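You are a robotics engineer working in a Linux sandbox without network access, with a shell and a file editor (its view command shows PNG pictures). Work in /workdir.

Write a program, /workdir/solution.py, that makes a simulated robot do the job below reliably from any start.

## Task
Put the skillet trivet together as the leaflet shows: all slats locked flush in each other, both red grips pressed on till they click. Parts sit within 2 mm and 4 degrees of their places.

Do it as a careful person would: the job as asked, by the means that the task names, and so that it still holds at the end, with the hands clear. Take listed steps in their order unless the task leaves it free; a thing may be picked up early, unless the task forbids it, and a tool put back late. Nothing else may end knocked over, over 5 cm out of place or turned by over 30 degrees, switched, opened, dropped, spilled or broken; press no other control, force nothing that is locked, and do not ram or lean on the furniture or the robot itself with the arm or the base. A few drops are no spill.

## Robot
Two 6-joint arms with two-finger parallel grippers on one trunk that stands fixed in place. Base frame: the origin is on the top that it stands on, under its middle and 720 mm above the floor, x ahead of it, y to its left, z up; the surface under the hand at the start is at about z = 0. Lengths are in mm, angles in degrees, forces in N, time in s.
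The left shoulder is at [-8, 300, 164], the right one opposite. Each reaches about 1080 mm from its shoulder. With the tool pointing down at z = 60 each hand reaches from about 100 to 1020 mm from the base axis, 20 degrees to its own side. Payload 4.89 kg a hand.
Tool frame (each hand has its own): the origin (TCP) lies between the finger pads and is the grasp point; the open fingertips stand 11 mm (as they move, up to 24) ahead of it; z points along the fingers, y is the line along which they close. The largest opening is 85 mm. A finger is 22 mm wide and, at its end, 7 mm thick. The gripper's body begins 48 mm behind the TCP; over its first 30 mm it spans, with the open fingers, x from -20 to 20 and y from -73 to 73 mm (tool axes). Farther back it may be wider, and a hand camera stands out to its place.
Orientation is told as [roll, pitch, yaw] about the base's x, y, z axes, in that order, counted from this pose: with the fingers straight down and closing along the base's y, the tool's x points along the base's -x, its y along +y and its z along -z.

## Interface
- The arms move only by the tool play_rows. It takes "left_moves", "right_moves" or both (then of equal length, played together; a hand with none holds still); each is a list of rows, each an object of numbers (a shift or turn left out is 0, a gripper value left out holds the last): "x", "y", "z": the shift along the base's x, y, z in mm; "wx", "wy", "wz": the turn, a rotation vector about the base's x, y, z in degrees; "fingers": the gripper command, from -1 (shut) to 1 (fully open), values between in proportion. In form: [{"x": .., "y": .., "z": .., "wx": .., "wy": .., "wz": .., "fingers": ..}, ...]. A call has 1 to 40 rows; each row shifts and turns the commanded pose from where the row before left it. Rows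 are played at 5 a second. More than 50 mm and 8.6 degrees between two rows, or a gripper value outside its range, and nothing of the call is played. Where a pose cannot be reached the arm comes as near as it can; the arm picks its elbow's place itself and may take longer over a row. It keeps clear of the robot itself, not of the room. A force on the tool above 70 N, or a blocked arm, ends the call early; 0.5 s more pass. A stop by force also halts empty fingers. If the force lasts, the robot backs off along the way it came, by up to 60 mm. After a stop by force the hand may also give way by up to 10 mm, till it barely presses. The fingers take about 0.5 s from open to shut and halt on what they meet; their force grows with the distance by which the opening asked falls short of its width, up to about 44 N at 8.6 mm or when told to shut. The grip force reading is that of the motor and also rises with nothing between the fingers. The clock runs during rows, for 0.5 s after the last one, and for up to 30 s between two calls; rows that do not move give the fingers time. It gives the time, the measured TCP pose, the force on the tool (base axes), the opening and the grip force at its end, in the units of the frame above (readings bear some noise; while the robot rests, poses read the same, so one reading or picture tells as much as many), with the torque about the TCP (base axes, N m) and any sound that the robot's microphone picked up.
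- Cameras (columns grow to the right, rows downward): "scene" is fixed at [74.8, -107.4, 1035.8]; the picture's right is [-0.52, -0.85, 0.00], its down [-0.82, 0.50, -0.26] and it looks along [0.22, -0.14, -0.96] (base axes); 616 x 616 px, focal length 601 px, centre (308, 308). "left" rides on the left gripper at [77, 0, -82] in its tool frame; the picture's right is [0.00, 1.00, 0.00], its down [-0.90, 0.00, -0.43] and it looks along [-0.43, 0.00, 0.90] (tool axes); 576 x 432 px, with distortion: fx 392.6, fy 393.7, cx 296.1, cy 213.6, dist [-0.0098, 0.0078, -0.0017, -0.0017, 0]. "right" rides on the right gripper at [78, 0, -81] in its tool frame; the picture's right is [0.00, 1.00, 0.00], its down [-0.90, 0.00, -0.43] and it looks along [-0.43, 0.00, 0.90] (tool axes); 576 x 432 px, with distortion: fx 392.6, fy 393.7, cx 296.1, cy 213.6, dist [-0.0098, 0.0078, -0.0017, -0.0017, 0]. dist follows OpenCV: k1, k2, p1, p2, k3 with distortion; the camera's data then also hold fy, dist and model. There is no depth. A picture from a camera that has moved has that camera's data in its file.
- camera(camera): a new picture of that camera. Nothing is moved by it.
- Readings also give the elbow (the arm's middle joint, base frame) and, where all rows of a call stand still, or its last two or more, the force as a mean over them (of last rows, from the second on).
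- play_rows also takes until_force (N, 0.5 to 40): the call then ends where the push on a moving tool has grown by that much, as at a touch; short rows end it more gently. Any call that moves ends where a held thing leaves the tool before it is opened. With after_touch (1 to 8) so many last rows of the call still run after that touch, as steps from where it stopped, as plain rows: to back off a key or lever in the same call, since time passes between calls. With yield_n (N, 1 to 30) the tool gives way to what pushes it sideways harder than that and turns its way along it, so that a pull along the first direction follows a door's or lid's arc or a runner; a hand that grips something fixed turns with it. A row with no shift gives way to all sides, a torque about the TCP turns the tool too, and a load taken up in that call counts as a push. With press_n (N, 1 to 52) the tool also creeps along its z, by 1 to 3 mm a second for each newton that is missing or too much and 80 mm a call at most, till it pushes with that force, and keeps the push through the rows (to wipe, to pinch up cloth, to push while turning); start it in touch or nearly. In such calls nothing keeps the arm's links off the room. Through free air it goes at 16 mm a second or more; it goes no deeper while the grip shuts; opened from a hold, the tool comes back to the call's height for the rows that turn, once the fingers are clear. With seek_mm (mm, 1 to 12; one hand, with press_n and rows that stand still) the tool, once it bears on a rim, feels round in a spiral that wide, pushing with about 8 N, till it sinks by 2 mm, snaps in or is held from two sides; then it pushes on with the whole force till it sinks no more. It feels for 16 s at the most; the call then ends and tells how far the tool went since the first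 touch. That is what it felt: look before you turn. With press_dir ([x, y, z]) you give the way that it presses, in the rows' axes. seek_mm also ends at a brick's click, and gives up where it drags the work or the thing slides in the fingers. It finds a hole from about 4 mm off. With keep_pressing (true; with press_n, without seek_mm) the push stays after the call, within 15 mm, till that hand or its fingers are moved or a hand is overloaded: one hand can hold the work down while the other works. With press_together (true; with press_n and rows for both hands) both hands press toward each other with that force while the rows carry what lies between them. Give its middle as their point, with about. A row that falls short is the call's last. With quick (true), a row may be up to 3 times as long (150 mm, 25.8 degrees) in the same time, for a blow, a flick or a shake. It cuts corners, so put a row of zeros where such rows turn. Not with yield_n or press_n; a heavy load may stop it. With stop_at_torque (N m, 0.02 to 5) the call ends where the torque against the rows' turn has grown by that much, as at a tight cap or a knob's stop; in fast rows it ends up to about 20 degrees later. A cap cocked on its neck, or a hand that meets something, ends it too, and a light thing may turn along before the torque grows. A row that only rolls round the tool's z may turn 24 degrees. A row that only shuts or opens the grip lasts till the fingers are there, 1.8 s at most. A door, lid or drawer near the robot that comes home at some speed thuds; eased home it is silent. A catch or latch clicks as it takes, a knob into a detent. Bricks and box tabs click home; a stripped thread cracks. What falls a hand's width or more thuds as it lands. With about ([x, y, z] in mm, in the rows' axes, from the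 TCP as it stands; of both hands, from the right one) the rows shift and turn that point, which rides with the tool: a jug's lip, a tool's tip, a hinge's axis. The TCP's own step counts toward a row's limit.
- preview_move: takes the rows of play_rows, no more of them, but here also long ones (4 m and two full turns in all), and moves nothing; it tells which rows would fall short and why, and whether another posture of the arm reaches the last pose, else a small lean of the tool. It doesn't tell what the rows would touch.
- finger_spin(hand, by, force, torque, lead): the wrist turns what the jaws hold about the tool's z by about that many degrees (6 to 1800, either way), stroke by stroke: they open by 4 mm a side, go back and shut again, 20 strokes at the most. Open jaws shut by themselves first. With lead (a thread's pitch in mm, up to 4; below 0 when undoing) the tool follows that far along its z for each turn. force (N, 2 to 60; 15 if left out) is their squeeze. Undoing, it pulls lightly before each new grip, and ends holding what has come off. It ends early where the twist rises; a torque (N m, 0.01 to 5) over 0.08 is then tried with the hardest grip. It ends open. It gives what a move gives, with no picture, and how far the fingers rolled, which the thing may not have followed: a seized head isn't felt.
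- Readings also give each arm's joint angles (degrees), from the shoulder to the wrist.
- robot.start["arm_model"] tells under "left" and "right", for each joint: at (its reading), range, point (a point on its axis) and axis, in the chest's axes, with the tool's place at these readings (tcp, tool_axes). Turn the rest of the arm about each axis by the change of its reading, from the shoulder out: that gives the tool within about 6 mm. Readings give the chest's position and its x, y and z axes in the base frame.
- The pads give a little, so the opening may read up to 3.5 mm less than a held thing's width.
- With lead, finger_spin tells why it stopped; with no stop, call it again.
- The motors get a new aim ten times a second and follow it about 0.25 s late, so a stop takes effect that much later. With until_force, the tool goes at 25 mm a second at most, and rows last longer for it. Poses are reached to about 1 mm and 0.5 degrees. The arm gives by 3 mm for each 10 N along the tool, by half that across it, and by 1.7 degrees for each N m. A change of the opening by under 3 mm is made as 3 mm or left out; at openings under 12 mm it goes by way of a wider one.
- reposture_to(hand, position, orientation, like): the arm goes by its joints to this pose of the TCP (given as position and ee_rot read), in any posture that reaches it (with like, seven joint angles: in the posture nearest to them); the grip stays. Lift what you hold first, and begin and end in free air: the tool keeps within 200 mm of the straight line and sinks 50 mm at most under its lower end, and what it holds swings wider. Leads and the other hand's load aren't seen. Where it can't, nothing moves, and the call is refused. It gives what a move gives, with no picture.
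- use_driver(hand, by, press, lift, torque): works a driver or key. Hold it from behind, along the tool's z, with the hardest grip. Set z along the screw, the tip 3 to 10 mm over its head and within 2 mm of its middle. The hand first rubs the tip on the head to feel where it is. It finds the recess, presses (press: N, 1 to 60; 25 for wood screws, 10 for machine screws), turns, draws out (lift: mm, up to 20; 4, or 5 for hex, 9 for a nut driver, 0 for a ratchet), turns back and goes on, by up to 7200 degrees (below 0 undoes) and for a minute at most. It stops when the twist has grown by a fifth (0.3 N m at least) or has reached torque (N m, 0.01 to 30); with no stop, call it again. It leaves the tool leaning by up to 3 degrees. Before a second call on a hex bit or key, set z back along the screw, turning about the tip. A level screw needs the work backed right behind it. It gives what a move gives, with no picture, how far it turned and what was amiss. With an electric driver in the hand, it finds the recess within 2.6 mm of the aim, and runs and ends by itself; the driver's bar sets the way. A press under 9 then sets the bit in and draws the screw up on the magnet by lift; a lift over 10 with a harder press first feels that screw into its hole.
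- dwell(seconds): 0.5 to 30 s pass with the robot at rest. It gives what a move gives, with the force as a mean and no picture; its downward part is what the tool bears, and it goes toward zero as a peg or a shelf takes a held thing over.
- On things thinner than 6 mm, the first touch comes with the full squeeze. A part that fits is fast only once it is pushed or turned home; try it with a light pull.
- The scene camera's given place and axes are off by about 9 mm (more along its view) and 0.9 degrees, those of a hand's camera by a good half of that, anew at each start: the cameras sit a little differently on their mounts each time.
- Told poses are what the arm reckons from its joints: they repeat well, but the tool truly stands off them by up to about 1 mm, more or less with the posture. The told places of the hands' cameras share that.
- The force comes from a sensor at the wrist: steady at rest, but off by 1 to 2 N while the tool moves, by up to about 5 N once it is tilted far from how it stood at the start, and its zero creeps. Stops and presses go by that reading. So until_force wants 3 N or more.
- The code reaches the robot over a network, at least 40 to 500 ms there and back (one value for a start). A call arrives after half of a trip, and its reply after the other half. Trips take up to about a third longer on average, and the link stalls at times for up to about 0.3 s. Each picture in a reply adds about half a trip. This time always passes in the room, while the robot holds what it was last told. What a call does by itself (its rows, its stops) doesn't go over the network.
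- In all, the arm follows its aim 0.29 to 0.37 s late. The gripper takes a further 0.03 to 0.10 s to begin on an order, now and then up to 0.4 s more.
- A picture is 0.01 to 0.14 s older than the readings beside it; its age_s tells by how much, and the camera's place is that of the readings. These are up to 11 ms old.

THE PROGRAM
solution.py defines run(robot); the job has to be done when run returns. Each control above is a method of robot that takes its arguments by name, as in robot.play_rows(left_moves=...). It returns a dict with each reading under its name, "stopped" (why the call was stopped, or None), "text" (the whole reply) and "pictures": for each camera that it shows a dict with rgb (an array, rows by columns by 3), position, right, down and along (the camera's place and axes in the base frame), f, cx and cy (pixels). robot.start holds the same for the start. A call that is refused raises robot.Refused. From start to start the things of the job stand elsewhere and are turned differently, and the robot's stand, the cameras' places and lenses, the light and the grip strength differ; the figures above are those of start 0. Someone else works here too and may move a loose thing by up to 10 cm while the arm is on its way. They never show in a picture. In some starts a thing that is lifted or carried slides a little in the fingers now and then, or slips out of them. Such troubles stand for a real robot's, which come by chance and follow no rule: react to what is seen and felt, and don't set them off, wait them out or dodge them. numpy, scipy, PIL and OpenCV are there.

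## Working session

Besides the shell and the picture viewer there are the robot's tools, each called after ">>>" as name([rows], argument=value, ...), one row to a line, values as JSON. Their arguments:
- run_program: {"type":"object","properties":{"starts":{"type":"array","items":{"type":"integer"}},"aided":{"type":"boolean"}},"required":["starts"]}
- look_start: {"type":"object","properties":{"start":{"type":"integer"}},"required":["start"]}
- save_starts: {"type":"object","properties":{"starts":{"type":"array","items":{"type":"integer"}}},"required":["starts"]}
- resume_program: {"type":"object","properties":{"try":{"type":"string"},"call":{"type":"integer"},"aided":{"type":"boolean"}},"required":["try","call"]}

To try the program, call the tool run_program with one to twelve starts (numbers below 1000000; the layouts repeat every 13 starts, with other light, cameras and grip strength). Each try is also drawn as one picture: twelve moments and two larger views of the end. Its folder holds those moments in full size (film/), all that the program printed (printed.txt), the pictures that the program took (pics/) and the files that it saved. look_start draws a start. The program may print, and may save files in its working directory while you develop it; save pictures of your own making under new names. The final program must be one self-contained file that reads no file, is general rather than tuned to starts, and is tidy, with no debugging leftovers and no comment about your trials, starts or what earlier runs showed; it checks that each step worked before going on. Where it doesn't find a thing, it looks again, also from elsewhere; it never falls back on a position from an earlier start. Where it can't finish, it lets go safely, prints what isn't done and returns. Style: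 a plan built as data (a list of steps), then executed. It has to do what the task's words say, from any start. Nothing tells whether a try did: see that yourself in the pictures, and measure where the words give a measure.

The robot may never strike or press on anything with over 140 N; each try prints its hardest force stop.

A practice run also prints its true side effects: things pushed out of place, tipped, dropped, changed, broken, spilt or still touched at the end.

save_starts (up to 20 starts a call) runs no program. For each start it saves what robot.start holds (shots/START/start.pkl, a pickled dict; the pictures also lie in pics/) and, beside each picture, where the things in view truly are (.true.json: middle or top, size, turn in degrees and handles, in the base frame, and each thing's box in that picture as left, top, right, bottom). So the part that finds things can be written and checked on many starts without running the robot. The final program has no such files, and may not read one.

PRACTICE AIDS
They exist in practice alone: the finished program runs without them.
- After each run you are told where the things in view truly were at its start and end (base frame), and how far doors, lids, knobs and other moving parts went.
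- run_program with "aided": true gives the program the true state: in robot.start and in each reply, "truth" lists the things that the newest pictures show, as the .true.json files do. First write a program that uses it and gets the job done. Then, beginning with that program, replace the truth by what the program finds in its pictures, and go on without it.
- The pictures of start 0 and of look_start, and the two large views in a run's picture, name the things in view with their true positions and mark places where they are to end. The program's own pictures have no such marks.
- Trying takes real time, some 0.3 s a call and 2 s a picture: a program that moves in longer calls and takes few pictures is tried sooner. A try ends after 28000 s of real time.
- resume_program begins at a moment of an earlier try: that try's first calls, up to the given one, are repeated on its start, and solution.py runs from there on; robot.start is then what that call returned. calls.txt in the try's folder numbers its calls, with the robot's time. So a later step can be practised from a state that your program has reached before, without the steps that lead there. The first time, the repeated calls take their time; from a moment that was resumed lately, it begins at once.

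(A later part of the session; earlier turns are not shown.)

```bash
cd /workdir && cat dev/src/60_fit.py dev/src/65_find.py dev/src/70_track.py
```

```text
# ---------------------------------------------------------------- fitting a thing's edges to a picture

PROFILE_STEP = 0.5      # px
FAINTEST_EDGE = 0.05    # relative fall of a channel for each px
IN_PLANE = [0, 1, 5]


class Probe:
    """A thing's edges that a view shows, and how their pixels move with the thing's pose."""

    def __init__(self, view, thing, others):
        edges = thing.edges(view.eye)
        self.whole = edges
        keep = view.shows(edges.points + 1.5 * edges.outward) & view.shows(edges.points - 1.5 * edges.outward)
        for other in others:
            keep &= ~other.hides(view.eye, edges.points + 1.5 * edges.outward)
        if thing.kind == PLATE:
            for block in thing.blocks():
                outside = edges.points + 1.5 * edges.outward
                keep &= ~block.hides(view.eye, outside) | (block.distance(edges.points) < 0.1)
        self.view, self.edges = view, edges.only(keep)
        points = self.edges.points
        self.pixels = view.project(points)
        slopes = np.stack([view.project(points + 0.1 * axis) - self.pixels for axis in np.eye(3)], -1) / 0.1
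        tangents = unit(dot(slopes, self.edges.tangents[:, None]))
        normals = np.c_[tangents[:, 1], -tangents[:, 0]]
        self.normals = normals * np.sign(dot(normals, dot(slopes, self.edges.outward[:, None])))[:, None]
        gain = np.einsum("ni,nij->nj", self.normals, slopes) @ thing.pose[:3, :3]
        self.scale = norm(gain)
        self.slack = self.edges.slack * self.scale
        self.jacobian = np.c_[gain, np.radians(np.cross(place(inverse(thing.pose), points), gain))]

    def profiles(self, width):
        """Offsets in px along each edge's normal, and how steeply the picture falls there."""
        steps = int(width / PROFILE_STEP) + 8
        offsets = np.arange(-steps, steps + 1) * PROFILE_STEP
        pixels = self.pixels[:, None] + offsets[:, None] * self.normals[:, None]
        values = np.zeros(pixels.shape[:2], np.float32)
        for channel in np.unique(self.edges.channel):
            rows = self.edges.channel == channel
            values[rows] = sample(self.view.channels[channel], pixels[rows])
        fall = -ndimage.gaussian_filter1d(values, 1.6, axis=1, order=1) / PROFILE_STEP
        fall = np.where(self.edges.channel[:, None] == CONTRAST, np.abs(fall), fall)
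        fall *= ndimage.minimum_filter1d(sample(self.view.clear, pixels), 9, axis=1) > 0.99
        level = ndimage.maximum_filter1d(np.abs(values), 13, axis=1) + 15
        return offsets, fall, level * np.where(self.edges.channel == TOOTH, 0.4, 1.0)[:, None]

    def residuals(self, window):
        """How many px outside its expected place each edge is found, and whether it is found."""
        window = window + 0.6 * self.slack
        offsets, fall, level = self.profiles(2.5 * window.max())
        peak = (fall[:, 1:-1] >= fall[:, :-2]) & (fall[:, 1:-1] > fall[:, 2:])
        peak &= fall[:, 1:-1] > FAINTEST_EDGE * level[:, 1:-1]
        appeal = peak * fall[:, 1:-1] * np.exp(-0.5 * (offsets[1:-1] / window[:, None]) ** 2)
        rows, best = np.arange(len(fall)), appeal.argmax(1) + 1
        before, at, after = (fall[rows, best + k] for k in (-1, 0, 1))
        found = offsets[best] + PROFILE_STEP * 0.5 * (before - after) / np.minimum(before - 2 * at + after, -1e-6)
        return found, (appeal.max(1) > 0) & (np.abs(found) < 2.5 * window)


@dataclass
class Fit:
    """A thing where a picture shows it, and how well the picture bears that out."""
    thing: Thing
    in_view: float = 0.0        # share of its edges that the picture could show
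    support: float = 0.0        # share of these that are there
    ends_found: int = 0
    ends_missing: int = 0
    evidence: float = 0.0       # edges that are there, less those that aren't
    rows: np.ndarray = None     # whitened equations: rows @ twist = misfit
    misfit: np.ndarray = None
    spread: np.ndarray = None   # standard error of the twist

    @property
    def good(self):
        return self.support > 0.6 and self.in_view > 0.15 and not self.ends_missing


def search(view, thing, reach, others):
    """Moves the thing within reach (along, across, up, yaw) to where its edges match best, coarse to fine."""
    reach = np.array(reach, float)
    for _ in range(3):
        probe = Probe(view, thing, others)
        if len(probe.pixels) < 8:
            break
        sight = place(inverse(thing.pose), view.eye) - place(inverse(thing.pose), probe.edges.points).mean(0)
        moves = np.eye(6)[[0, 1, 2, 5]]
        moves[2, :2] = sight[:2] / max(sight[2], 0.5 * norm(sight))
        jacobian = probe.jacobian @ moves.T
        sweep = np.abs(jacobian).max(0) * reach
        counts = np.clip(np.rint(sweep), [1, 1, 0, 1], [7, 7, 2, 5]).astype(int)
        coarseness = (sweep / np.maximum(counts, 1)).max()
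        offsets, fall, level = probe.profiles(sweep.sum())
        strength = np.clip(fall / level - 0.02, 0, 0.16)
        strength = ndimage.maximum_filter1d(strength, 1 + 2 * int(0.8 * coarseness), axis=1)
        strength = ndimage.gaussian_filter1d(strength, 0.5 + 0.5 * coarseness, axis=1)
        grid = np.stack(np.meshgrid(*(np.arange(-n, n + 1) / max(n, 1) for n in counts)), -1).reshape(-1, 4)
        columns = np.rint(((grid * reach) @ jacobian.T - offsets[0]) / PROFILE_STEP).astype(int)
        score = strength[np.arange(len(strength)), columns] @ (np.sqrt(probe.edges.weight) / (1 + probe.edges.slack))
        best = grid[np.argmax(score * (1 - 0.01 * dot(grid, grid)))]
        thing = thing.at(thing.pose @ twist_pose(best * reach @ moves))
        reach *= np.minimum(1.3 / np.maximum(counts, 1), 1)
        if coarseness < 1.5:
            break
    return thing


def fit(view, thing, spread, others=(), reach=None):
    """Fits the thing to the view; spread is the standard error of its given pose, as a twist."""
    spread = np.array(spread, float)
    given = thing.pose
    others = [block for other in others for block in other.blocks()]
    thing = search(view, thing, 2.5 * spread[[0, 1, 2, 5]] if reach is None else reach, others)
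    for window in (2.5, 2.0, 1.5, 1.5):
        probe = Probe(view, thing, others)
        if len(probe.pixels) < 8:
            return Fit(thing)
        offsets, found = probe.residuals(window)
        noise = 0.35 + 0.08 * probe.scale + probe.slack
        weight = np.sqrt(found * probe.edges.weight / (1 + (offsets / (0.5 * window + noise)) ** 4)) / noise
        rows, misfit = probe.jacobian * weight[:, None], offsets * weight
        covariance = np.linalg.inv(rows.T @ rows + np.diag(spread ** -2))
        step = covariance @ (rows.T @ misfit + pose_twist(inverse(thing.pose) @ given) / spread ** 2)
        thing = thing.at(thing.pose @ twist_pose(step))
    there = found & (np.abs(offsets - probe.jacobian @ step) < 1.2 + 0.4 * probe.scale + 1.5 * probe.slack)
    weight, end = probe.edges.weight, probe.edges.end
    shown = [way for way in (-1, 1) if weight[end == way].sum() > 0.4 * probe.whole.weight[probe.whole.end == way].sum()]
    ends_found = sum(np.average(there[end == way], weights=weight[end == way]) > 0.35 for way in shown)
    basis, triangle = np.linalg.qr(rows)
    return Fit(thing, len(weight) / len(probe.whole.weight), np.average(there, weights=np.sqrt(weight)), ends_found,
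               len(shown) - ends_found, np.sqrt(weight) @ (there - 0.6),
               triangle, basis.T @ misfit - triangle @ step, np.sqrt(np.diag(covariance)))
# ---------------------------------------------------------------- finding things in a picture

MAP_STEP = 2.0      # mm for each cell of a picture's map


@dataclass
class Streak:
    """A thin, warm-coloured stretch in a picture: perhaps a part, or some of one."""
    start: np.ndarray
    stop: np.ndarray

    @property
    def length(self):
        return norm(self.stop - self.start)

    def points(self, across=0.0):
        aside = np.cross(UP, unit(self.stop - self.start))
        return np.linspace(self.start, self.stop, 12) + across * aside

    def guessed_whole(self, view):
        """Points along all that the streak may be, where the view cuts it off."""
        way, spare = unit(self.stop - self.start), np.clip(LONG_PALE.size[0] - self.length, 15, 120)
        return np.linspace(*(end + out * (15 if view.shows((end + 12 * out)[None])[0] else spare)
                             for end, out in ((self.start, -way), (self.stop, way))), 12)


def colour_at(view, points):
    """The colour class of the part that these points lie on, or None."""
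    pixels = view.project(points[view.shows(points)])
    if len(pixels) < 2 or np.median(sample(view.warmth, pixels)) < 0.3:
        return None
    yellow = np.median(sample(view.yellow, pixels))
    return "red" if yellow < -0.13 else "dark" if yellow < 0.068 else "pale"


def colour_of(view, thing):
    along = np.linspace(-25, 25, 7) if thing.kind == GRIP else np.mean(teeth(thing.kind), axis=1)
    return colour_at(view, place(thing.pose, np.c_[along, 0 * along, 0 * along + thing.half[2]]))


def looks_right(view, thing):
    """Whether the thing's top has its colour, and is toothed just where it should be."""
    if colour_of(view, thing) != thing.kind.colour:
        return False
    if thing.kind == GRIP or thing.roll == ON_SIDE:
        return True
    along = np.arange(6 - thing.half[0], thing.half[0] - 6)
    top = place(thing.pose, np.c_[along, 0 * along, 0 * along + thing.half[2]])
    shade = np.log(sample(view.channels[TOOTH], view.project(top)) + 6)
    ripple = (shade - ndimage.gaussian_filter1d(shade, 10, mode="nearest")) * np.exp(2j * np.pi * along / PITCH)
    ripple = abs(ripple[view.shows(top)].mean())
    return ripple > 0.012 if notches_up(thing.kind, thing.roll) else ripple < 0.025


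def longest_run(points):
    """The best straight, unbroken band among points (n, 2): its two ends, and the points that are left."""
    angles = np.radians(np.arange(0, 180, 1.5))
    offsets = (points - points.mean(0)) @ np.array([-np.sin(angles), np.cos(angles)])
    bins = np.rint((offsets - offsets.min()) / MAP_STEP).astype(int)
    counts = np.array([np.bincount(column, minlength=bins.max() + 1) for column in bins.T], float)
    counts = ndimage.gaussian_filter1d(counts, 3.0, axis=1, mode="constant")
    angle, offset = np.unravel_index(counts.argmax(), counts.shape)
    aside = np.abs(bins[:, angle] - offset) * MAP_STEP
    along = points @ [np.cos(angles[angle]), np.sin(angles[angle])]
    order = np.sort(along[aside < 9])
    run = max(np.split(order, np.flatnonzero(np.diff(order) > 15) + 1), key=len)
    taken = (aside < 17) & (along >= run[0] - 3) & (along <= run[-1] + 3)
    middle = points[taken].mean(0)
    way = np.linalg.svd(points[taken] - middle, full_matrices=False)[2][0]
    extent = (points[taken] - middle) @ way
    return middle + way * extent.min(), middle + way * extent.max(), points[~taken]


def find_streaks(view, height, known):
    """The streaks at about that height which the known things don't account for."""
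    free = view.clear.copy()
    for thing in known:
        for block in thing.blocks():
            view.paint(free, block.corners(2.0), 0)
    free *= view.channels[WARM] > 18
    (warmth, free), origin = view.from_above([view.warmth * view.clear, free], height, MAP_STEP)
    thin = cv2.morphologyEx(warmth, cv2.MORPH_TOPHAT, cv2.getStructuringElement(cv2.MORPH_ELLIPSE, (23, 23)))
    mask = ndimage.binary_opening((thin > 0.2) & (warmth > 0.35) & (free > 0.5), np.ones((3, 3)))
    labels, count = ndimage.label(mask)
    streaks = []
    for label in range(1, count + 1):
        points = origin + MAP_STEP * np.argwhere(labels == label)
        for _ in range(6):
            if len(points) < 40:
                break
            start, stop, points = longest_run(points)
            streaks.append(Streak(np.r_[start, height], np.r_[stop, height]))
    return [streak for streak in streaks if streak.length > 28]


def on_table(view, streak):
    """Whether the table shows beside the streak."""
    beside = [np.max([sample(view.table, view.project(streak.points(way * across))) for across in (12, 18, 24, 32)],
                     axis=0).mean() for way in (-1, 1)]
    return max(beside) > 0.5


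def identify(view, streak, others, spread, floor=0.0):
    """The best fit of a part that lies on floor along the streak, or None. One end may be hidden if it is long."""
    way = unit(streak.stop - streak.start)
    shown = view.shows(np.array([streak.start - 7 * way, streak.stop + 7 * way]))
    if shown.sum() < (1 if streak.length > SHORT_PALE.size[0] + 28 else 2):
        return None
    yaw = np.degrees(np.arctan2(way[1], way[0]))
    fits = []
    for roll, flip in ((UPRIGHT, 0), (ON_SIDE, 0), (ON_SIDE, 180), (UPSIDE_DOWN, 0)):
        for kind in PART_KINDS:
            excess = streak.length - kind.size[0]
            if not (-22 if shown.all() else -40) < excess < (40 if shown.all() else 15) or (kind == GRIP and roll):
                continue
            half = half_size(kind, roll)
            middle = (streak.start + streak.stop) / 2 + (int(shown[1]) - int(shown[0])) * excess / 2 * way
            middle += (view.eye - middle) * (floor + 2 * half[2] - middle[2]) / (view.eye[2] - middle[2])
            thing = Thing(kind, level_pose(*middle[:2], floor + half[2], yaw + flip), roll)
            if (colour_of(view, thing) == "red") != (kind == GRIP):
                continue
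            result = fit(view, thing, np.r_[8, 8, spread, 4], others,
                         reach=(8 + abs(excess) / 2, 12, 2.5 * spread[0], 300 / kind.size[0] + 1))
            if (result.good and result.in_view > 0.6 and result.ends_found >= shown.sum()
                    and result.support > (0.8 if roll else 0.7) and looks_right(view, result.thing)):
                fits.append(result)
        if roll == UPRIGHT and any(result.support > 0.8 for result in fits):
            break
    return max(fits, key=lambda result: result.evidence, default=None)


def find_plate(view, plate, others, spread):
    """Looks for the plate's round rim anywhere in the view, then for its tabs."""
    (table, clear), origin = view.from_above([view.table, view.clear], PLATE_TOP, MAP_STEP)
    slope = np.stack(np.gradient(cv2.GaussianBlur(table, (0, 0), 2.5)), -1)
    border = (table > 0.5) & ~ndimage.binary_erosion(table > 0.5) & ndimage.binary_erosion(clear > 0.5, iterations=5)
    radius = PLATE_RADIUS / MAP_STEP
    pad = int(radius) + 1
    centres = np.rint(np.argwhere(border) - radius * unit(slope[border])).astype(int) + pad
    votes = np.zeros(np.add(table.shape, 2 * pad), np.float32)
    np.add.at(votes, tuple(centres.T), 1)
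    votes = cv2.GaussianBlur(votes, (0, 0), 2.5)
    middle = origin + MAP_STEP * (np.array(np.unravel_index(votes.argmax(), votes.shape)) - pad)

    angles = np.radians(np.arange(360))
    ring = np.stack([np.c_[middle + r * np.c_[np.cos(angles), np.sin(angles)], 0 * angles + PLATE_TOP]
                     for r in (140, 146, 152)])
    covered = (view.shows(ring) * (1 - 2 * sample(view.table, view.project(ring)))).mean(0)
    tabs = ndimage.uniform_filter1d(covered, 37, mode="wrap").reshape(2, 180).sum(0)
    yaw = heading(plate.pose) + wrapped(tabs.argmax() - heading(plate.pose), 180)
    result = fit(view, plate.at(level_pose(*middle, PLATE_TOP / 2, yaw)), np.r_[6, 6, spread, 5], others,
                 reach=(8, 8, 2.5 * spread[0], 7))
    dark = np.median(sample(view.table, view.project(result.thing.top()))) < 0.5
    return result if result.good and result.in_view > 0.35 and result.ends_found and dark else None
# ---------------------------------------------------------------- where things are, and how the cameras sit

HANDS = ("left", "right")
MOUNT_SPREAD = np.array([6.0, 6.0, 8.0, 0.9, 0.9, 0.9])       # of a camera on its mount
POSTURE_SPREAD = np.array([0.35, 0.35, 0.35, 0.07, 0.07, 0.07])   # of the hand, anew in each posture
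MODEL_SPREAD = np.array([0.15, 0.15, 0.3, 0.05, 0.05, 0.06])      # of a fit beyond its own noise
ANYWHERE = (100.0, 100.0, 30.0)
SURPRISE = 45.0


class Tracker:
    """A Kalman filter over both cameras' mounts, the error of the newest view, and (x, y, yaw) of each thing."""

    VIEW = slice(12, 18)

    def __init__(self):
        self.state = np.zeros(18)
        self.covariance = np.diag(np.r_[MOUNT_SPREAD, MOUNT_SPREAD, POSTURE_SPREAD] ** 2)
        self.cells = {}

    @staticmethod
    def mount(hand):
        return slice(6 * HANDS.index(hand), 6 * HANDS.index(hand) + 6)

    def correction(self, hand):
        return self.state[self.mount(hand)].copy()

    def mount_spread(self, hand):
        return np.sqrt(np.diag(self.covariance)[self.mount(hand)])

    def forget(self, cells, spread):
        self.covariance[cells, :] = 0
        self.covariance[:, cells] = 0
        self.covariance[cells, cells] = np.diag(np.square(spread))

    def new_view(self):
        self.state[self.VIEW] = 0
        self.forget(self.VIEW, POSTURE_SPREAD)

    def put(self, thing, spread=ANYWHERE):
        """Starts the thing's track anew from its present pose."""
        if thing not in self.cells:
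            self.cells[thing] = slice(len(self.state), len(self.state) + 3)
            self.state, self.covariance = np.pad(self.state, (0, 3)), np.pad(self.covariance, (0, 3))
        self.state[self.cells[thing]] = *thing.middle[:2], heading(thing.pose)
        self.forget(self.cells[thing], spread)

    def drop(self, thing):
        self.cells.pop(thing, None)

    @staticmethod
    def pose_for(thing, cells):
        x, y, yaw = cells
        return level_pose(x, y, thing.middle[2], yaw - heading(thing.pose)) @ shift(*-thing.middle) @ thing.pose

    def expected(self, view, thing, seen_pose):
        """The twist from seen_pose to where the view should show the thing, and its slopes by the state."""
        flip = turn("z", 180 if abs(wrapped(heading(seen_pose) - heading(thing.pose))) > 90 else 0)
        front = inverse(seen_pose) @ view.pose
        mount, cells = self.mount(view.hand), self.cells[thing]

        def twist(values):
            camera = view.told @ twist_pose(values[:6])
            return pose_twist(front @ inverse(camera) @ self.pose_for(thing, values[6:]) @ flip)

        values = np.r_[self.state[mount] + self.state[self.VIEW], self.state[cells]]
        now = twist(values)
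        local = np.array([twist(values + 0.01 * axis) - now for axis in np.eye(9)]).T / 0.01
        slopes = np.zeros((6, len(self.state)))
        slopes[:, mount], slopes[:, self.VIEW], slopes[:, cells] = local[:, :6], local[:, :6], local[:, 6:]
        return now, slopes

    def predict(self, view, thing):
        """The thing as the view should show it, and the standard error of that."""
        twist, slopes = self.expected(view, thing, thing.pose)
        spread = np.sqrt(np.diag(slopes @ self.covariance @ slopes.T) + MODEL_SPREAD ** 2)
        return thing.at(thing.pose @ twist_pose(twist)), spread

    def innovation(self, view, thing, result):
        twist, slopes = self.expected(view, thing, result.thing.pose)
        rows, model = result.rows @ slopes, result.rows * MODEL_SPREAD
        return result.misfit - result.rows @ twist, rows, rows @ self.covariance @ rows.T + model @ model.T + np.eye(6)

    def surprise(self, view, thing, result):
        misfit, _, covariance = self.innovation(view, thing, result)
        return misfit @ np.linalg.solve(covariance, misfit)

    def update(self, view, thing, result):
        """Takes a fit in; a thing that isn't where it should be counts as moved."""
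        if self.surprise(view, thing, result) > SURPRISE:
            self.put(thing)
            if self.surprise(view, thing, result) > SURPRISE:
                return
        misfit, rows, covariance = self.innovation(view, thing, result)
        gain = np.linalg.solve(covariance, rows @ self.covariance).T
        self.state += gain @ misfit
        self.covariance -= gain @ covariance @ gain.T
        self.covariance = (self.covariance + self.covariance.T) / 2
        for other, cells in self.cells.items():
            other.pose = self.pose_for(other, self.state[cells])
```

```bash
cd /workdir && cat dev/src/72_room.py dev/src/74_arm.py dev/src/76_planner.py
```

```text
# ---------------------------------------------------------------- the free space

CELL = 10.0
ROOM_LOW = np.array([-400.0, -1100.0, 0.0])
ROOM_CELLS = (140, 220, 44)
TALLEST = 270.0         # taken for what may stand where no picture shows the table
CLUTTER = 30.0          # no part is higher, loose or seated
BASE_SWEEP = 300.0      # nothing tall stands this near to an arm's base
MAST = ((np.array([0.0, 0.0, 0.0]), np.array([0.0, 0.0, 40.0]), 62.0),
        (np.array([0.0, 0.0, 60.0]), np.array([-153.0, 0.0, 740.0]), 35.0),
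        (np.array([-153.0, 0.0, 740.0]), np.array([-178.0, 0.0, 920.0]), 60.0))
BEHIND_MAST = np.array([[-300.0, -150.0], [-300.0, 150.0]])


class Room:
    """The space that is known to be free: between the walls, and above what stands on the table."""

    def __init__(self, arms):
        self.voxels = ROOM_LOW + CELL * np.moveaxis(np.indices(ROOM_CELLS), 0, -1)
        self.ground = self.voxels[:, :, 0]
        self.height = np.full(ROOM_CELLS[:2], TALLEST)
        self.outline = BEHIND_MAST
        around = np.radians(np.arange(0, 360, 30))
        for arm in arms:
            self.height[norm(self.ground[..., :2] - arm.shoulder[:2]) < BASE_SWEEP] = CLUTTER
            centres, radii = arm.spheres()
            self.widen(centres[:, None, :2] + (radii[:, None, None] + 12) * np.c_[np.cos(around), np.sin(around)])
        self.measure()

    def widen(self, points):
        """Takes these points to lie within the walls, and with them all that lies between."""
        hull = ConvexHull(np.r_[self.outline, points.reshape(-1, 2)])
        self.outline, self.walls = hull.points[hull.vertices], hull.equations

    def inside(self, points):
        """How far the points lie within the known walls."""
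        return -(points[..., :2] @ self.walls[:, :2].T + self.walls[:, 2]).max(-1)

    @staticmethod
    def in_sight(view, mask, points):
        sight = unit(points - view.eye)
        return (sight[..., 2] < -0.6) & (sample(mask, view.project(points)) > 0.99)

    def see_table(self, view):
        table = cv2.erode(view.table, np.ones((21, 21), np.uint8))
        self.widen(self.ground[self.in_sight(view, table, self.ground)][:, :2])

    def carve(self, view, things):
        """Frees the space through which the view shows the table or one of the things."""
        known = np.zeros_like(view.table)
        for thing in things:
            for body in [place(thing.pose, outline) for outline in plate_outline(10)] if thing.kind == PLATE else [
                    thing.corners(10)]:
                view.paint(known, body, 1)
        free = cv2.morphologyEx(np.maximum(view.table, known), cv2.MORPH_CLOSE, np.ones((5, 5), np.uint8))
        free = cv2.morphologyEx(free * view.clear, cv2.MORPH_OPEN, np.ones((25, 25), np.uint8))
        levels = self.voxels[..., 2]
        doubtful = (levels < self.height[..., None]) & (norm(self.ground - view.eye) < 800)[..., None]
        doubtful[doubtful] = self.in_sight(view, free, self.voxels[doubtful])
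        self.height = np.minimum(self.height, np.where(doubtful, levels, TALLEST).min(-1))
        self.distances = None

    def measure(self):
        height = np.where(self.height > CLUTTER, self.height, -1)
        self.distances = CELL * (ndimage.distance_transform_edt(self.voxels[..., 2] > height[..., None]) - 0.5)

    def headroom(self, centres, radii):
        """The least gap between spheres (n, m, 3) and what stands on the table."""
        if self.distances is None:
            self.measure()
        cells = np.moveaxis((centres - ROOM_LOW) / CELL, -1, 0)
        return (ndimage.map_coordinates(self.distances, cells, order=1, mode="nearest") - radii).min(1)

    def elbow_room(self, centres, radii):
        """The least gap between spheres (n, m, 3) and the walls or the robot's mast."""
        gaps = [segment_distance(centres, start[None], stop[None]) - radius for start, stop, radius in MAST]
        return (np.min(gaps + [self.inside(centres)], axis=0) - radii).min(1)

    def bare(self, points):
        """Whether the table was seen at all of these points."""
        cells = np.rint((points[:, :2] - ROOM_LOW[:2]) / CELL).astype(int)
        return not self.height[tuple(np.clip(cells, 0, np.subtract(ROOM_CELLS[:2], 1)).T)].any()
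# ---------------------------------------------------------------- one arm

ROWS_PER_CALL = 40
ROW_TURN = 8.0          # degrees
FAST, CARRYING, SLOW = 45.0, 30.0, 3.0      # mm for each row
FINEST_STEP = np.array([1.1, 1.1, 1.1, 0.5, 0.5, 0.5])
STILL = {"x": 0.0}


class Trouble(Exception):
    """Something went otherwise than planned."""


def step_between(before, after):
    """The shift and the rotation vector, in the base's axes, from one pose to another."""
    return np.r_[(after - before)[:3, 3], pose_twist(after @ inverse(before))[3:]]


def as_row(step):
    return dict(zip(("x", "y", "z", "wx", "wy", "wz"), map(float, step)))


def solid_spheres(thing):
    """Rows of (x, y, z, radius) that fill a part."""
    along = np.linspace(9 - thing.half[0], thing.half[0] - 9, 2 + int(thing.half[0] / 9))
    return np.c_[place(thing.pose, np.c_[along, 0 * along, 0 * along]), 0 * along + thing.half[1:].max()]


class Arm:
    """One arm with its gripper and camera; readings is shared with the other arm."""

    def __init__(self, robot, hand, readings):
        self.robot, self.hand, self.readings = robot, hand, readings
        self.shoulder = np.add(readings["chest position"], readings["arm_model"][hand]["point"][0])
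        self.mount = inverse(self.tool) @ camera_pose(readings["pictures"][hand])
        self.load = None        # the part in the fingers, in the tool frame
        self.snapped = False

    @property
    def tool(self):
        return tool_poses([self.readings[self.hand + "_position"]], [self.readings[self.hand + "_ee_rot"]])[0]

    @property
    def gap(self):
        return round(float(np.clip(self.readings[self.hand + "_finger_gap"], 0, FULLY_OPEN)))

    def links(self, tools):
        return Linkage(self.shoulder, np.reshape(tools, (-1, 4, 4)))

    def spheres(self, tools=None):
        """Centres and radii that fill the whole arm at these tool poses, or as it stands."""
        tools = self.tool[None] if tools is None else tools
        centres, radii = self.links(tools).spheres()
        hand = hand_spheres(self.gap) if self.load is None else np.r_[hand_spheres(self.gap), solid_spheres(self.load)]
        centres = np.concatenate([centres, place_each(tools, hand[:, :3])], 1)
        return centres.reshape(-1, 3), np.tile(np.r_[radii, hand[:, 3]], len(tools))

    def blend(self, start, goal, step=FAST):
        """Tool poses from start to goal, swung round the arm's base and turned the way that the wrist can turn."""
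        ends = np.array([start, goal])
        offsets = ends[:, :3, 3] - self.shoulder
        first, last = np.c_[np.degrees(np.arctan2(offsets[:, 1], offsets[:, 0])), norm(offsets[:, :2]), offsets[:, 2],
                            tool_angles(ends)]
        swing, *_, spin = -np.sign(self.shoulder[1]) * np.diff(self.links(ends).angles, axis=0)[0]
        change = last - first
        change[[0, 5]] = (swing, swing - spin) + wrapped(change[[0, 5]] - (swing, swing - spin))
        length = norm(np.array([np.radians(change[0]) * max(first[1], last[1]), change[1], change[2]]))
        count = int(np.ceil(max(length / step, np.abs(change[3:]).sum() / ROW_TURN, 1)))
        stances = np.linspace(first, first + change, count + 1)
        bearing, radius, height = np.radians(stances[:, 0]), stances[:, 1], stances[:, 2]
        return tool_poses(self.shoulder + np.c_[radius * np.cos(bearing), radius * np.sin(bearing), height],
                          stances[:, 3:])

    def rows_to(self, goal, step):
        poses = self.blend(self.tool, goal, step)
        return [as_row(step_between(before, after)) for before, after in zip(poses, poses[1:])]

    def play(self, rows, **options):
        """Plays the rows, and tells whether they ended at the touch that was asked for."""
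        for first in range(0, len(rows), ROWS_PER_CALL):
            reply = self.robot.play_rows(**{self.hand + "_moves": rows[first:first + ROWS_PER_CALL]}, **options)
            self.readings.update({name: value for name, value in reply.items() if name != "pictures"})
            self.snapped |= any(line.startswith("heard") and ("snap" in line or "click" in line)
                                for line in reply["text"].splitlines())
            if self.load is not None and self.gap < 2 * self.load.half[1] - 4:
                raise Trouble(f"the {self.load.kind.name} slipped out of the {self.hand} hand")
            if reply["stopped"] and "as was asked" not in reply["stopped"]:
                raise Trouble(reply["stopped"])
            if reply["stopped"]:
                return True
        return False

    def move(self, goal, step=None):
        self.play(self.rows_to(goal, step or (FAST if self.load is None else CARRYING)) + [STILL])

    def reaches(self, goal):
        """Whether the robot itself would go to goal the way that move does."""
        rows = self.rows_to(goal, FAST)[:ROWS_PER_CALL]
        return "fall short" not in self.robot.preview_move(**{self.hand + "_moves": rows})["text"]

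    def settle(self, goal):
        """Brings the tool as near to goal as the motors' finest steps allow."""
        for _ in range(4):
            error = step_between(self.tool, goal)
            steps = np.rint(0.9 * error / FINEST_STEP)
            if not steps.any():
                break
            if np.abs(steps).max() > 8:
                self.move(goal, CARRYING)
            else:
                self.play([as_row(steps * FINEST_STEP), STILL])

    def lower(self, height, force, step=SLOW):
        """Goes straight down to that TCP height, and tells whether a touch ended it."""
        depth = self.tool[2, 3] - height
        count = int(np.ceil(max(abs(depth) / step, 1)))
        return self.play([{"z": -float(depth) / count}] * count, until_force=force)

    def rise(self, height):
        """Goes straight up to that TCP height."""
        for _ in range(2):
            if height - self.tool[2, 3] > 2:
                self.move(shift(z=height - self.tool[2, 3]) @ self.tool, CARRYING)

    def grip(self, gap):
        if abs(gap - self.gap) > 1.5:
            self.play([{"fingers": 2 * gap / FULLY_OPEN - 1}, STILL, STILL])

    def held(self, tool):
        """The part in the fingers, if any, with the tool at that pose."""
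        return [] if self.load is None else [self.load.at(tool @ self.load.pose)]

    def picture(self):
        return self.robot.camera(camera=self.hand)["pictures"][self.hand]
# ---------------------------------------------------------------- ways through the free space

TIPS = 10               # so many of the hand's spheres may dip in between the parts
SAFE_HEIGHT = 340.0     # of the TCP, above all that stands on the table
BASE_LINKS = ("foot", "column")
TRUNK_LINKS = ("column", "shoulder", "upper")
WRIST_LINKS = ("wrist 1", "wrist 2", "wrist 3")
MOVING_LINKS = ("elbow", "forearm") + WRIST_LINKS


def effort(arm, starts, goals):
    """About how many rows it takes from each start to each goal."""
    starts, goals = np.reshape(starts, (-1, 4, 4)), np.reshape(goals, (-1, 4, 4))
    turns = np.abs(arm.links(starts).angles[:, None] - arm.links(goals).angles)[..., [0, 4, 5]].max(-1)
    return np.hypot(norm(starts[:, None, :3, 3] - goals[:, :3, 3]) / FAST, turns / ROW_TURN)


class Planner:
    """Moves either arm clear of the room, of itself and of the other arm."""

    def __init__(self, arms, room):
        self.arms, self.room = arms, room
        self.random = np.random.default_rng(0)

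    def other(self, arm):
        return self.arms[1 - self.arms.index(arm)]

    def clearance(self, arm, tools, gap, load=None, dip_under=None):
        """By how many mm each tool pose keeps its margins; the other arm counts with its base alone.

        With dip_under, the fingertips alone may go under that height.
        """
        links = arm.links(tools)
        own = hand_spheres(gap)
        spheres = own if load is None else np.r_[own, solid_spheres(load)]
        hand, radii = place_each(tools, spheres[:, :3]), spheres[:, 3]
        gripper, rest = slice(len(own) - 2), slice(len(own) - 2, None)
        lowest = hand[..., 2] - radii
        wrists, moving = links.spheres(WRIST_LINKS), links.spheres(MOVING_LINKS)
        other = self.other(arm).links(self.other(arm).tool)
        return np.min([
            links.slack,
            lowest.min(1) - CLUTTER - 2 if dip_under is None else lowest[:, TIPS:len(own)].min(1) - dip_under - 2,
            links.clearance(hand[:, gripper], radii[gripper], TRUNK_LINKS) - 27,
            links.clearance(hand[:, rest], radii[rest], TRUNK_LINKS + ("forearm",)) - 8,
            links.clearance(hand, radii, ["foot"]) - 12,
            links.clearance(*wrists, TRUNK_LINKS) - 15,
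            other.clearance(hand, radii, BASE_LINKS) - 12, other.clearance(*moving, BASE_LINKS) - 35,
            self.room.headroom(hand, radii) - 4, self.room.headroom(*wrists) - 15,
            self.room.elbow_room(hand, radii) - 10, self.room.elbow_room(*moving) - 10], axis=0)

    @staticmethod
    def apart(arm, tools, centres, radii):
        """By how many mm the arm at each tool pose keeps its margin to the given spheres of the other arm."""
        hand = hand_spheres(arm.gap)[TIPS - 2:]
        hand = hand if arm.load is None else np.r_[hand, solid_spheres(arm.load)]
        gaps = cdist(place_each(tools, hand[:, :3]).reshape(-1, 3), centres) - radii
        gaps = (gaps.min(1).reshape(len(tools), -1) - hand[:, 3]).min(1)
        return np.minimum(gaps, arm.links(tools).clearance(centres[None], radii)) - 32

    def stopovers(self, arm, start, goal, count=70):
        """Poses by way of which the arm might get round what lies between start and goal."""
        ends = np.array([start, goal])
        picks = ends[self.random.integers(2, size=count)]
        low = ends[:, 2, 3].min()
        positions = picks[:, :3, 3] + self.random.normal(size=(count, 3)) * self.random.uniform(20, 220, (count, 1))
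        positions[:, 2] = self.random.choice([low + 10, low + 10, low + 80, SAFE_HEIGHT], count)
        angles = tool_angles(picks)
        angles[:, 2] += self.random.normal(0, 45, count)
        if arm.load is None:
            angles[:, :2] *= self.random.uniform(size=(count, 1))
        lifted = [shift(z=height - end[2, 3]) @ end for end in ends
                  for height in (ends[:, 2, 3].max(), low + 90, SAFE_HEIGHT) if height > end[2, 3]]
        return np.r_[np.reshape(lifted, (-1, 4, 4)), tool_poses(positions, angles)]

    def route(self, arm, goal, round_other):
        """Stops from where the arm stands to goal with a free way between each two, or None."""
        start, rival = arm.tool, self.other(arm).spheres()

        def margins(tools):
            margin = self.clearance(arm, tools, arm.gap, arm.load)
            return np.minimum(margin, self.apart(arm, tools, *rival)) if round_other else margin

        def free(a, b):
            poses = arm.blend(a, b, 25.0)
            near_end = cdist(poses[:, :3, 3], ends[:, :3, 3]) < 120
            return (margins(poses) > (near_end * shortfall).min(1) - 2).all()

        ends = np.array([start, goal])
        shortfall = np.clip(margins(ends), (-np.inf, -8), 0)
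        if free(start, goal):
            return [start, goal]
        stops = self.stopovers(arm, start, goal)
        stops = stops[margins(stops) > 0]
        if not len(stops):
            return None
        climb = (stops[:, 2, 3] - min(start[2, 3], goal[2, 3])) / (60 if arm.load is None else 15)
        cost = ((effort(arm, start, stops)[0] + climb)[:, None] + (effort(arm, stops, goal)[:, 0] + climb)
                + effort(arm, stops, stops) + 4 * (1 - np.eye(len(stops))))
        leaves = lru_cache(None)(lambda k: free(start, stops[k]))
        arrives = lru_cache(None)(lambda k: free(stops[k], goal))
        pairs = (pair for pair in zip(*np.unravel_index(cost.argsort(None), cost.shape))
                 if leaves(pair[0]) and arrives(pair[1]))
        for a, b in islice(pairs, 150):
            if a == b or free(stops[a], stops[b]):
                return [start, stops[a], goal] if a == b else [start, stops[a], stops[b], goal]
        return None

    @staticmethod
    def follow(arm, stops):
        """Goes along the stops for as long as the robot agrees, and tells whether it got to the last."""
        for stop in stops[1:]:
            if not arm.reaches(stop):
                return False
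            arm.move(stop)
        return True

    def make_way(self, arm, centres, radii):
        """Parks the arm high up, clear of the given spheres; tells whether it could."""
        bearing, radius, twist, height = np.array(list(product(
            range(-130, 131, 10), range(300, 701, 80), (-60, 0, 60), SAFE_HEIGHT + np.array([40, 160, 280])))).T
        offset = arm.tool[:2, 3] - arm.shoulder[:2]
        yaw = tool_angles(arm.tool)[2] + bearing - np.degrees(np.arctan2(offset[1], offset[0])) + twist
        rests = tool_poses(np.c_[arm.shoulder[0] + radius * np.cos(np.radians(bearing)),
                                 arm.shoulder[1] + radius * np.sin(np.radians(bearing)), height],
                           np.c_[0 * yaw, 0 * yaw, yaw])
        rests = rests[self.clearance(arm, rests, arm.gap, arm.load) > 0]
        gaps = self.apart(arm, rests, centres, radii)
        cost = effort(arm, arm.tool, rests)[0] - np.minimum(gaps, 150) / 15 + rests[:, 2, 3] / 40
        for rest in rests[gaps > 0][cost[gaps > 0].argsort()][:4]:
            stops = self.route(arm, rest, round_other=True)
            if stops and self.follow(arm, stops):
                return True
        return False

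    def travel(self, arm, goal, then=()):
        """Takes the arm to goal if there is a way; the other arm makes room for that and for the poses that come then."""
        other = self.other(arm)
        stops = self.route(arm, goal, round_other=False)
        if stops is None:
            return False
        swept = np.concatenate([arm.blend(a, b) for a, b in zip(stops, stops[1:])]
                               + [np.reshape(then, (-1, 4, 4))])
        if self.apart(arm, swept[1:], *other.spheres()).min() < 0 and not self.make_way(other, *arm.spheres(swept)):
            target = np.reshape([goal, *then], (-1, 4, 4))
            if self.apart(arm, target, *other.spheres()).min() < 0:
                self.make_way(other, *arm.spheres(target))
            stops = self.route(arm, goal, round_other=True)
            if stops is None or self.apart(arm, target, *other.spheres()).min() < 0:
                return False
        return self.follow(arm, stops)
```

```bash
cd /workdir && cat dev/src/80_scene.py dev/src/82_survey.py
```

```text
# ---------------------------------------------------------------- what the pictures have shown

RESTING = (0.6, 0.5, 0.3)       # spread of z, roll and pitch of a thing that lies flat, seen by a known camera


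def levelled(thing):
    """The thing's pose as it lies flat on the table."""
    return level_pose(*thing.middle[:2], thing.half[2], heading(thing.pose))


@dataclass
class Hint:
    """What may be a part, and is worth a better look."""
    seen: np.ndarray
    guessed: np.ndarray
    weight: float = 1.0


class Scene:
    """The plate and the loose parts, kept up to date picture by picture."""

    def __init__(self, arms, room):
        self.arms, self.room = arms, room
        self.tracker = Tracker()
        self.plate = Thing(PLATE, shift(z=PLATE_TOP / 2))
        self.parts = []
        self.tints = dict.fromkeys(HANDS)
        self.hints = []             # of the newest picture

    @property
    def plate_known(self):
        return self.plate in self.tracker.cells

    @property
    def things(self):
        return [self.plate] * self.plate_known + self.parts

    def loose(self, kind):
        return [part for part in self.parts if part.kind == kind]

    def add(self, part, spread=ANYWHERE):
        self.parts.append(part)
        self.tracker.put(part, spread)

    def remove(self, thing):
        self.tracker.drop(thing)
        self.parts = [part for part in self.parts if part is not thing]

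    def shoot(self, arm, tool=None):
        """Takes a picture; given a tool pose, only imagines one from there."""
        other = self.arms[1 - self.arms.index(arm)]
        return Shot(arm, other, arm.picture() if tool is None else arm.readings["pictures"][arm.hand], tool)

    def view(self, shot):
        margin = 4 + int(4 * self.tracker.mount_spread(shot.hand)[:2].max())
        return View(shot, self.tracker.correction(shot.hand), margin)

    def develop(self, shot):
        view = self.view(shot)
        view.develop(self.tints[shot.hand])
        self.tints[shot.hand] = view.table_tint
        self.tracker.new_view()
        return view

    def seen(self, view, thing):
        """The thing's pose as this view has it."""
        return self.tracker.predict(view, thing)[0].pose

    def follow(self, view, thing, extra=()):
        """Looks for the thing where it should be, and forgets it if the table shows there instead."""
        expected, spread = self.tracker.predict(view, thing)
        others = [other for other in [*self.things, *extra] if other is not thing]
        result = fit(view, expected, spread + (0.5, 0.5, 0.2, 0.1, 0.1, 0.3), others,
                     reach=np.minimum(2.5 * spread[[0, 1, 2, 5]] + (3, 3, 0.5, 1.5), (30, 30, 20, 12)))
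        if result.good and (thing.kind == PLATE or colour_of(view, result.thing) == thing.kind.colour):
            self.tracker.update(view, thing, result)
            return result
        top = expected.top()
        top = top[view.shows(top)]
        if len(top) > 4 and sample(view.table, view.project(top)).mean() > (0.1 if thing.kind == PLATE else 0.3):
            self.remove(thing)
        return None

    def watch_plate(self, view, extra=()):
        """Measures the plate, wherever in the view it lies."""
        result = self.follow(view, self.plate, extra) if self.plate_known else None
        if result is None and (not self.plate_known or view.shows(self.plate.top()).mean() > 0.3):
            doubt = self.tracker.mount_spread(view.hand)
            spread = np.add(RESTING, (doubt[:3].max(), doubt[3:].max(), doubt[3:].max()))
            result = find_plate(view, self.plate, [*self.parts, *extra], spread)
            if result is not None:
                self.plate.pose = levelled(result.thing)
                self.tracker.put(self.plate)
                self.tracker.update(view, self.plate, result)
        return result

    def watch_parts(self, view, extra=()):
        """Measures the known parts and takes new ones in; returns the fits of those that the view shows."""
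        fits = {part: self.follow(view, part, extra) for part in list(self.parts) if view.shows(part.top()).any()}
        fits = {part: result for part, result in fits.items() if result is not None}
        self.hints = []
        for streak in find_streaks(view, 16.0, [self.plate] * self.plate_known + [*fits, *extra]):
            if not on_table(view, streak):
                continue
            squarely = unit(view.eye - streak.points())[:, 2].min() > 0.76
            result = identify(view, streak, [*fits, *extra], RESTING) if squarely else None
            if result is None:
                self.hints.append(Hint(streak.points(), streak.guessed_whole(view)))
            elif not any(part.overlaps(result.thing) for part in fits):
                part = result.thing.at(levelled(result.thing))
                for stale in [other for other in self.parts if other.overlaps(part)]:
                    self.remove(stale)
                self.add(part)
                self.tracker.update(view, part, result)
                fits[part] = result
        return fits

    def watch(self, view, extra=()):
        """The fits of all things that the view shows."""
        result = self.watch_plate(view, extra)
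        return {**({self.plate: result} if result else {}), **self.watch_parts(view, extra)}
# ---------------------------------------------------------------- looking round

WORK_RADIUS = 470.0     # the kit is laid out within this of its plate


class Survey:
    """Chooses where to look from, and looks."""

    def __init__(self, arms, planner, scene):
        self.arms, self.planner, self.scene, self.room = arms, planner, scene, scene.room
        self.random = np.random.default_rng(1)
        self.shots = []

    def viewpoints(self, arm, aims, heights):
        """Free tool poses whose camera points at the aims, each at some turn, lean and height."""
        count = len(aims)
        angles = np.c_[np.zeros(count), self.random.choice([0, 0, 12, 24], count), self.random.uniform(-180, 180, count)]
        tools = tool_poses(np.c_[np.zeros((count, 2)), self.random.choice(heights, count)], angles)
        cameras = tools @ arm.mount
        sight = cameras[:, :3, 2] + 0.15 * cameras[:, :3, 1]
        hits = cameras[:, :3, 3] - sight * (cameras[:, 2, 3] / sight[:, 2])[:, None]
        tools[:, :2, 3] = aims[:, :2] - hits[:, :2]
        return tools[self.planner.clearance(arm, tools, arm.gap, arm.load) > 0]

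    @staticmethod
    def quality(view, points):
        """How well a view shows each of the points, from 0 to 1."""
        return view.shows(points) * np.clip((unit(view.eye - points)[:, 2] - 0.72) / 0.12, 0, 1)

    def go_and_shoot(self, arms, aims, heights, worth):
        """Takes a picture from the viewpoint whose view has the most worth for the effort, if any is in reach."""
        choices = []
        for arm in arms:
            tools = self.viewpoints(arm, aims, heights)[:120]
            for tool, rows in zip(tools, effort(arm, arm.tool, tools)[0] if len(tools) else []):
                choices.append((worth(self.scene.view(self.scene.shoot(arm, tool))) / (1 + rows / 70), arm, tool))
        for _, arm, tool in sorted(choices, key=lambda choice: -choice[0])[:40:2]:
            if self.planner.travel(arm, tool):
                self.shots.append(self.scene.shoot(arm))
                return self.shots[-1]
        return None

    def scatter(self, points, spread, weights=None, count=400):
        picks = self.random.choice(len(points), count, p=None if weights is None else weights / weights.sum())
        return points[picks] + self.random.normal(0, spread, (count, 3)) * (1, 1, 0)

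    def open_hints(self, hints):
        """The earlier hints and the newest picture's, each once, without those that a known part explains."""
        hints = list(hints)
        for hint in self.scene.hints:
            same = next((k for k, old in enumerate(hints) if np.median(cdist(hint.seen, old.guessed).min(1)) < 16), None)
            if same is None:
                hints.append(hint)
            elif np.ptp(hint.seen, axis=0).sum() > np.ptp(hints[same].seen, axis=0).sum():
                hints[same] = replace(hint, weight=hints[same].weight)
        return [hint for hint in hints if all(np.median(part.distance(hint.seen)) > 10 for part in self.scene.parts)]

    def explore(self, centre, reach, take, done, looks):
        """Goes through the kept shots, then looks where hints lie or nothing was seen yet round centre, till done."""
        points = self.room.ground[::3, ::3].reshape(-1, 3)
        points = points[(norm(points - centre * (1, 1, 0)) < 1.5 * reach) & (points[:, 0] > -80)]
        wanted = np.exp(-(norm(points - centre * (1, 1, 0)) / reach) ** 4)
        hints = []

        def worth(view):
            return wanted @ self.quality(view, points) + sum(
                100 * hint.weight * self.quality(view, hint.guessed).mean() ** 4 for hint in hints)

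        def note(view, fading):
            wanted[:] *= 1 - 0.9 * self.quality(view, points)
            hints[:] = self.open_hints(hints)
            for hint in hints:
                hint.weight *= 1 - 0.8 * self.quality(view, hint.guessed).mean() ** fading

        for shot in list(self.shots):
            note(take(shot), 8)
        for _ in range(looks):
            if done():
                break
            aims = [self.scatter(points, 50, wanted + 1e-3, 250)]
            aims += [self.scatter(hint.guessed[5:7], 70, count=int(60 * hint.weight) + 1) for hint in hints]
            aims = self.random.permutation(np.concatenate(aims))
            shot = self.go_and_shoot(self.arms, aims, (SAFE_HEIGHT, SAFE_HEIGHT, 260), worth)
            if shot is not None:
                note(take(shot), 1)
        return done()

    def take_plate(self, shot):
        view = self.scene.develop(shot)
        self.room.see_table(view)
        self.scene.hints = []
        self.scene.watch_plate(view)
        return view

    def take_all(self, shot):
        view = self.scene.develop(shot)
        self.room.see_table(view)
        self.room.carve(view, [thing for thing, result in self.scene.watch(view).items() if result.support > 0.85])
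        return view

    def find_plate(self):
        """Lifts both hands over all that stands on the table, and looks for the plate."""
        for arm in self.arms:
            arm.rise(SAFE_HEIGHT)
        self.shots = [self.scene.shoot(arm) for arm in self.arms]
        between = np.mean([arm.tool[:3, 3] for arm in self.arms], axis=0) * (0.65, 1, 0)
        if not self.explore(between, 330, self.take_plate, lambda: self.scene.plate_known, 14):
            raise Trouble("the plate is nowhere to be seen")

    def calibrate(self, arm):
        """Looks at the plate from all round, till it is known how the camera sits on the hand."""
        headings = []

        def worth(view):
            rim = self.scene.plate.edges(view.eye).points
            novelty = min([abs(wrapped(heading(view.tool) - earlier)) for earlier in headings] + [120])
            return (view.shows(rim).mean() + self.quality(view, rim).mean()) ** 2 * (15 + novelty)

        for _ in range(7):
            aims = self.scatter(self.scene.plate.middle[None], 45)
            shot = self.go_and_shoot([arm], aims, (SAFE_HEIGHT, 250, 190), worth)
            if shot is None:
                continue
            view = self.scene.develop(shot)
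            self.room.see_table(view)
            if self.scene.watch_plate(view):
                headings.append(heading(view.tool))
            if len(headings) >= 3 and self.scene.tracker.mount_spread(arm.hand)[:3].max() < 1.5:
                return
        raise Trouble(f"the {arm.hand} camera doesn't show the plate well enough")

    def look_aside(self, arm):
        """Looks at the table on the arm's own side, to learn how much room the walls leave it."""
        points = self.room.ground[::3, ::3].reshape(-1, 3)
        points = points[(norm(points - arm.shoulder) < 620) & (points[:, 0] > -60)]
        for _ in range(2):
            points = points[self.room.inside(points) < -20]
            shot = len(points) > 30 and self.go_and_shoot(
                [arm], self.scatter(points, 250, count=1500), (SAFE_HEIGHT,),
                lambda view: self.room.in_sight(view, view.clear, points).sum())
            if not shot:
                break
            view = self.scene.develop(shot)
            self.room.see_table(view)
            points = points[~self.room.in_sight(view, view.clear, points)]

    def look_past_plate(self):
        """Looks back at the plate from far beyond it, to learn how much room the things behind it leave."""
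        target = self.scene.plate.middle + (330, 0, 0)
        behind = target + np.array([(x, y, 0) for x in (-190, -150) for y in range(-200, 201, 50)])
        self.go_and_shoot(self.arms, self.scatter(behind.mean(0)[None], 50), (SAFE_HEIGHT,),
                          lambda view: view.shows(behind).mean() * np.exp(-(norm((view.eye - target)[:2]) / 130) ** 2))

    def lacking(self, slots):
        return [kind for kind in PART_KINDS if len(self.scene.loose(kind)) < sum(slot.kind == kind for slot in slots)]

    def find_parts(self):
        self.explore(self.scene.plate.middle, WORK_RADIUS, self.take_all, lambda: not self.lacking(SLOTS), 16)

    def search(self, last_place, found):
        """Looks for a lost thing, first near its last place and then all round the plate."""
        self.shots = []
        return any(self.explore(centre, reach, self.take_all, found, looks)
                   for centre, reach, looks in ((last_place, 170, 4), (self.scene.plate.middle, WORK_RADIUS, 14)))

    def look_round(self, centre):
        """Looks through the space round centre that isn't yet known to be free."""
        for _ in range(2):
            near = norm(self.room.ground - centre * (1, 1, 0)) < 230
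            unknown = self.room.voxels[near][::3, 4::4][(self.room.voxels[near][..., 2] < self.room.height[near, None])[::3, 4::4]]
            shot = len(unknown) and self.go_and_shoot(
                self.arms, self.scatter(centre[None], 130), (SAFE_HEIGHT,), lambda view: self.would_free(view, unknown))
            if shot:
                self.take_all(shot)

    def would_free(self, view, points):
        """How many of the points the view would show before what may be the table."""
        behind = view.eye + (points - view.eye) * (view.eye[2] / (view.eye[2] - points[:, 2:]))
        return (self.room.in_sight(view, view.clear, points) & (self.room.inside(behind) > 0)).sum()

    def inspect(self, arms, points, heights):
        """A view that shows the points well."""
        shot = self.go_and_shoot(arms, self.scatter(points.mean(0)[None], 35, count=200), heights,
                                 lambda view: (view.shows(points).mean() + self.quality(view, points).mean()) ** 3)
        if shot is None:
            raise Trouble("no viewpoint can be reached")
        return self.scene.develop(shot)
```

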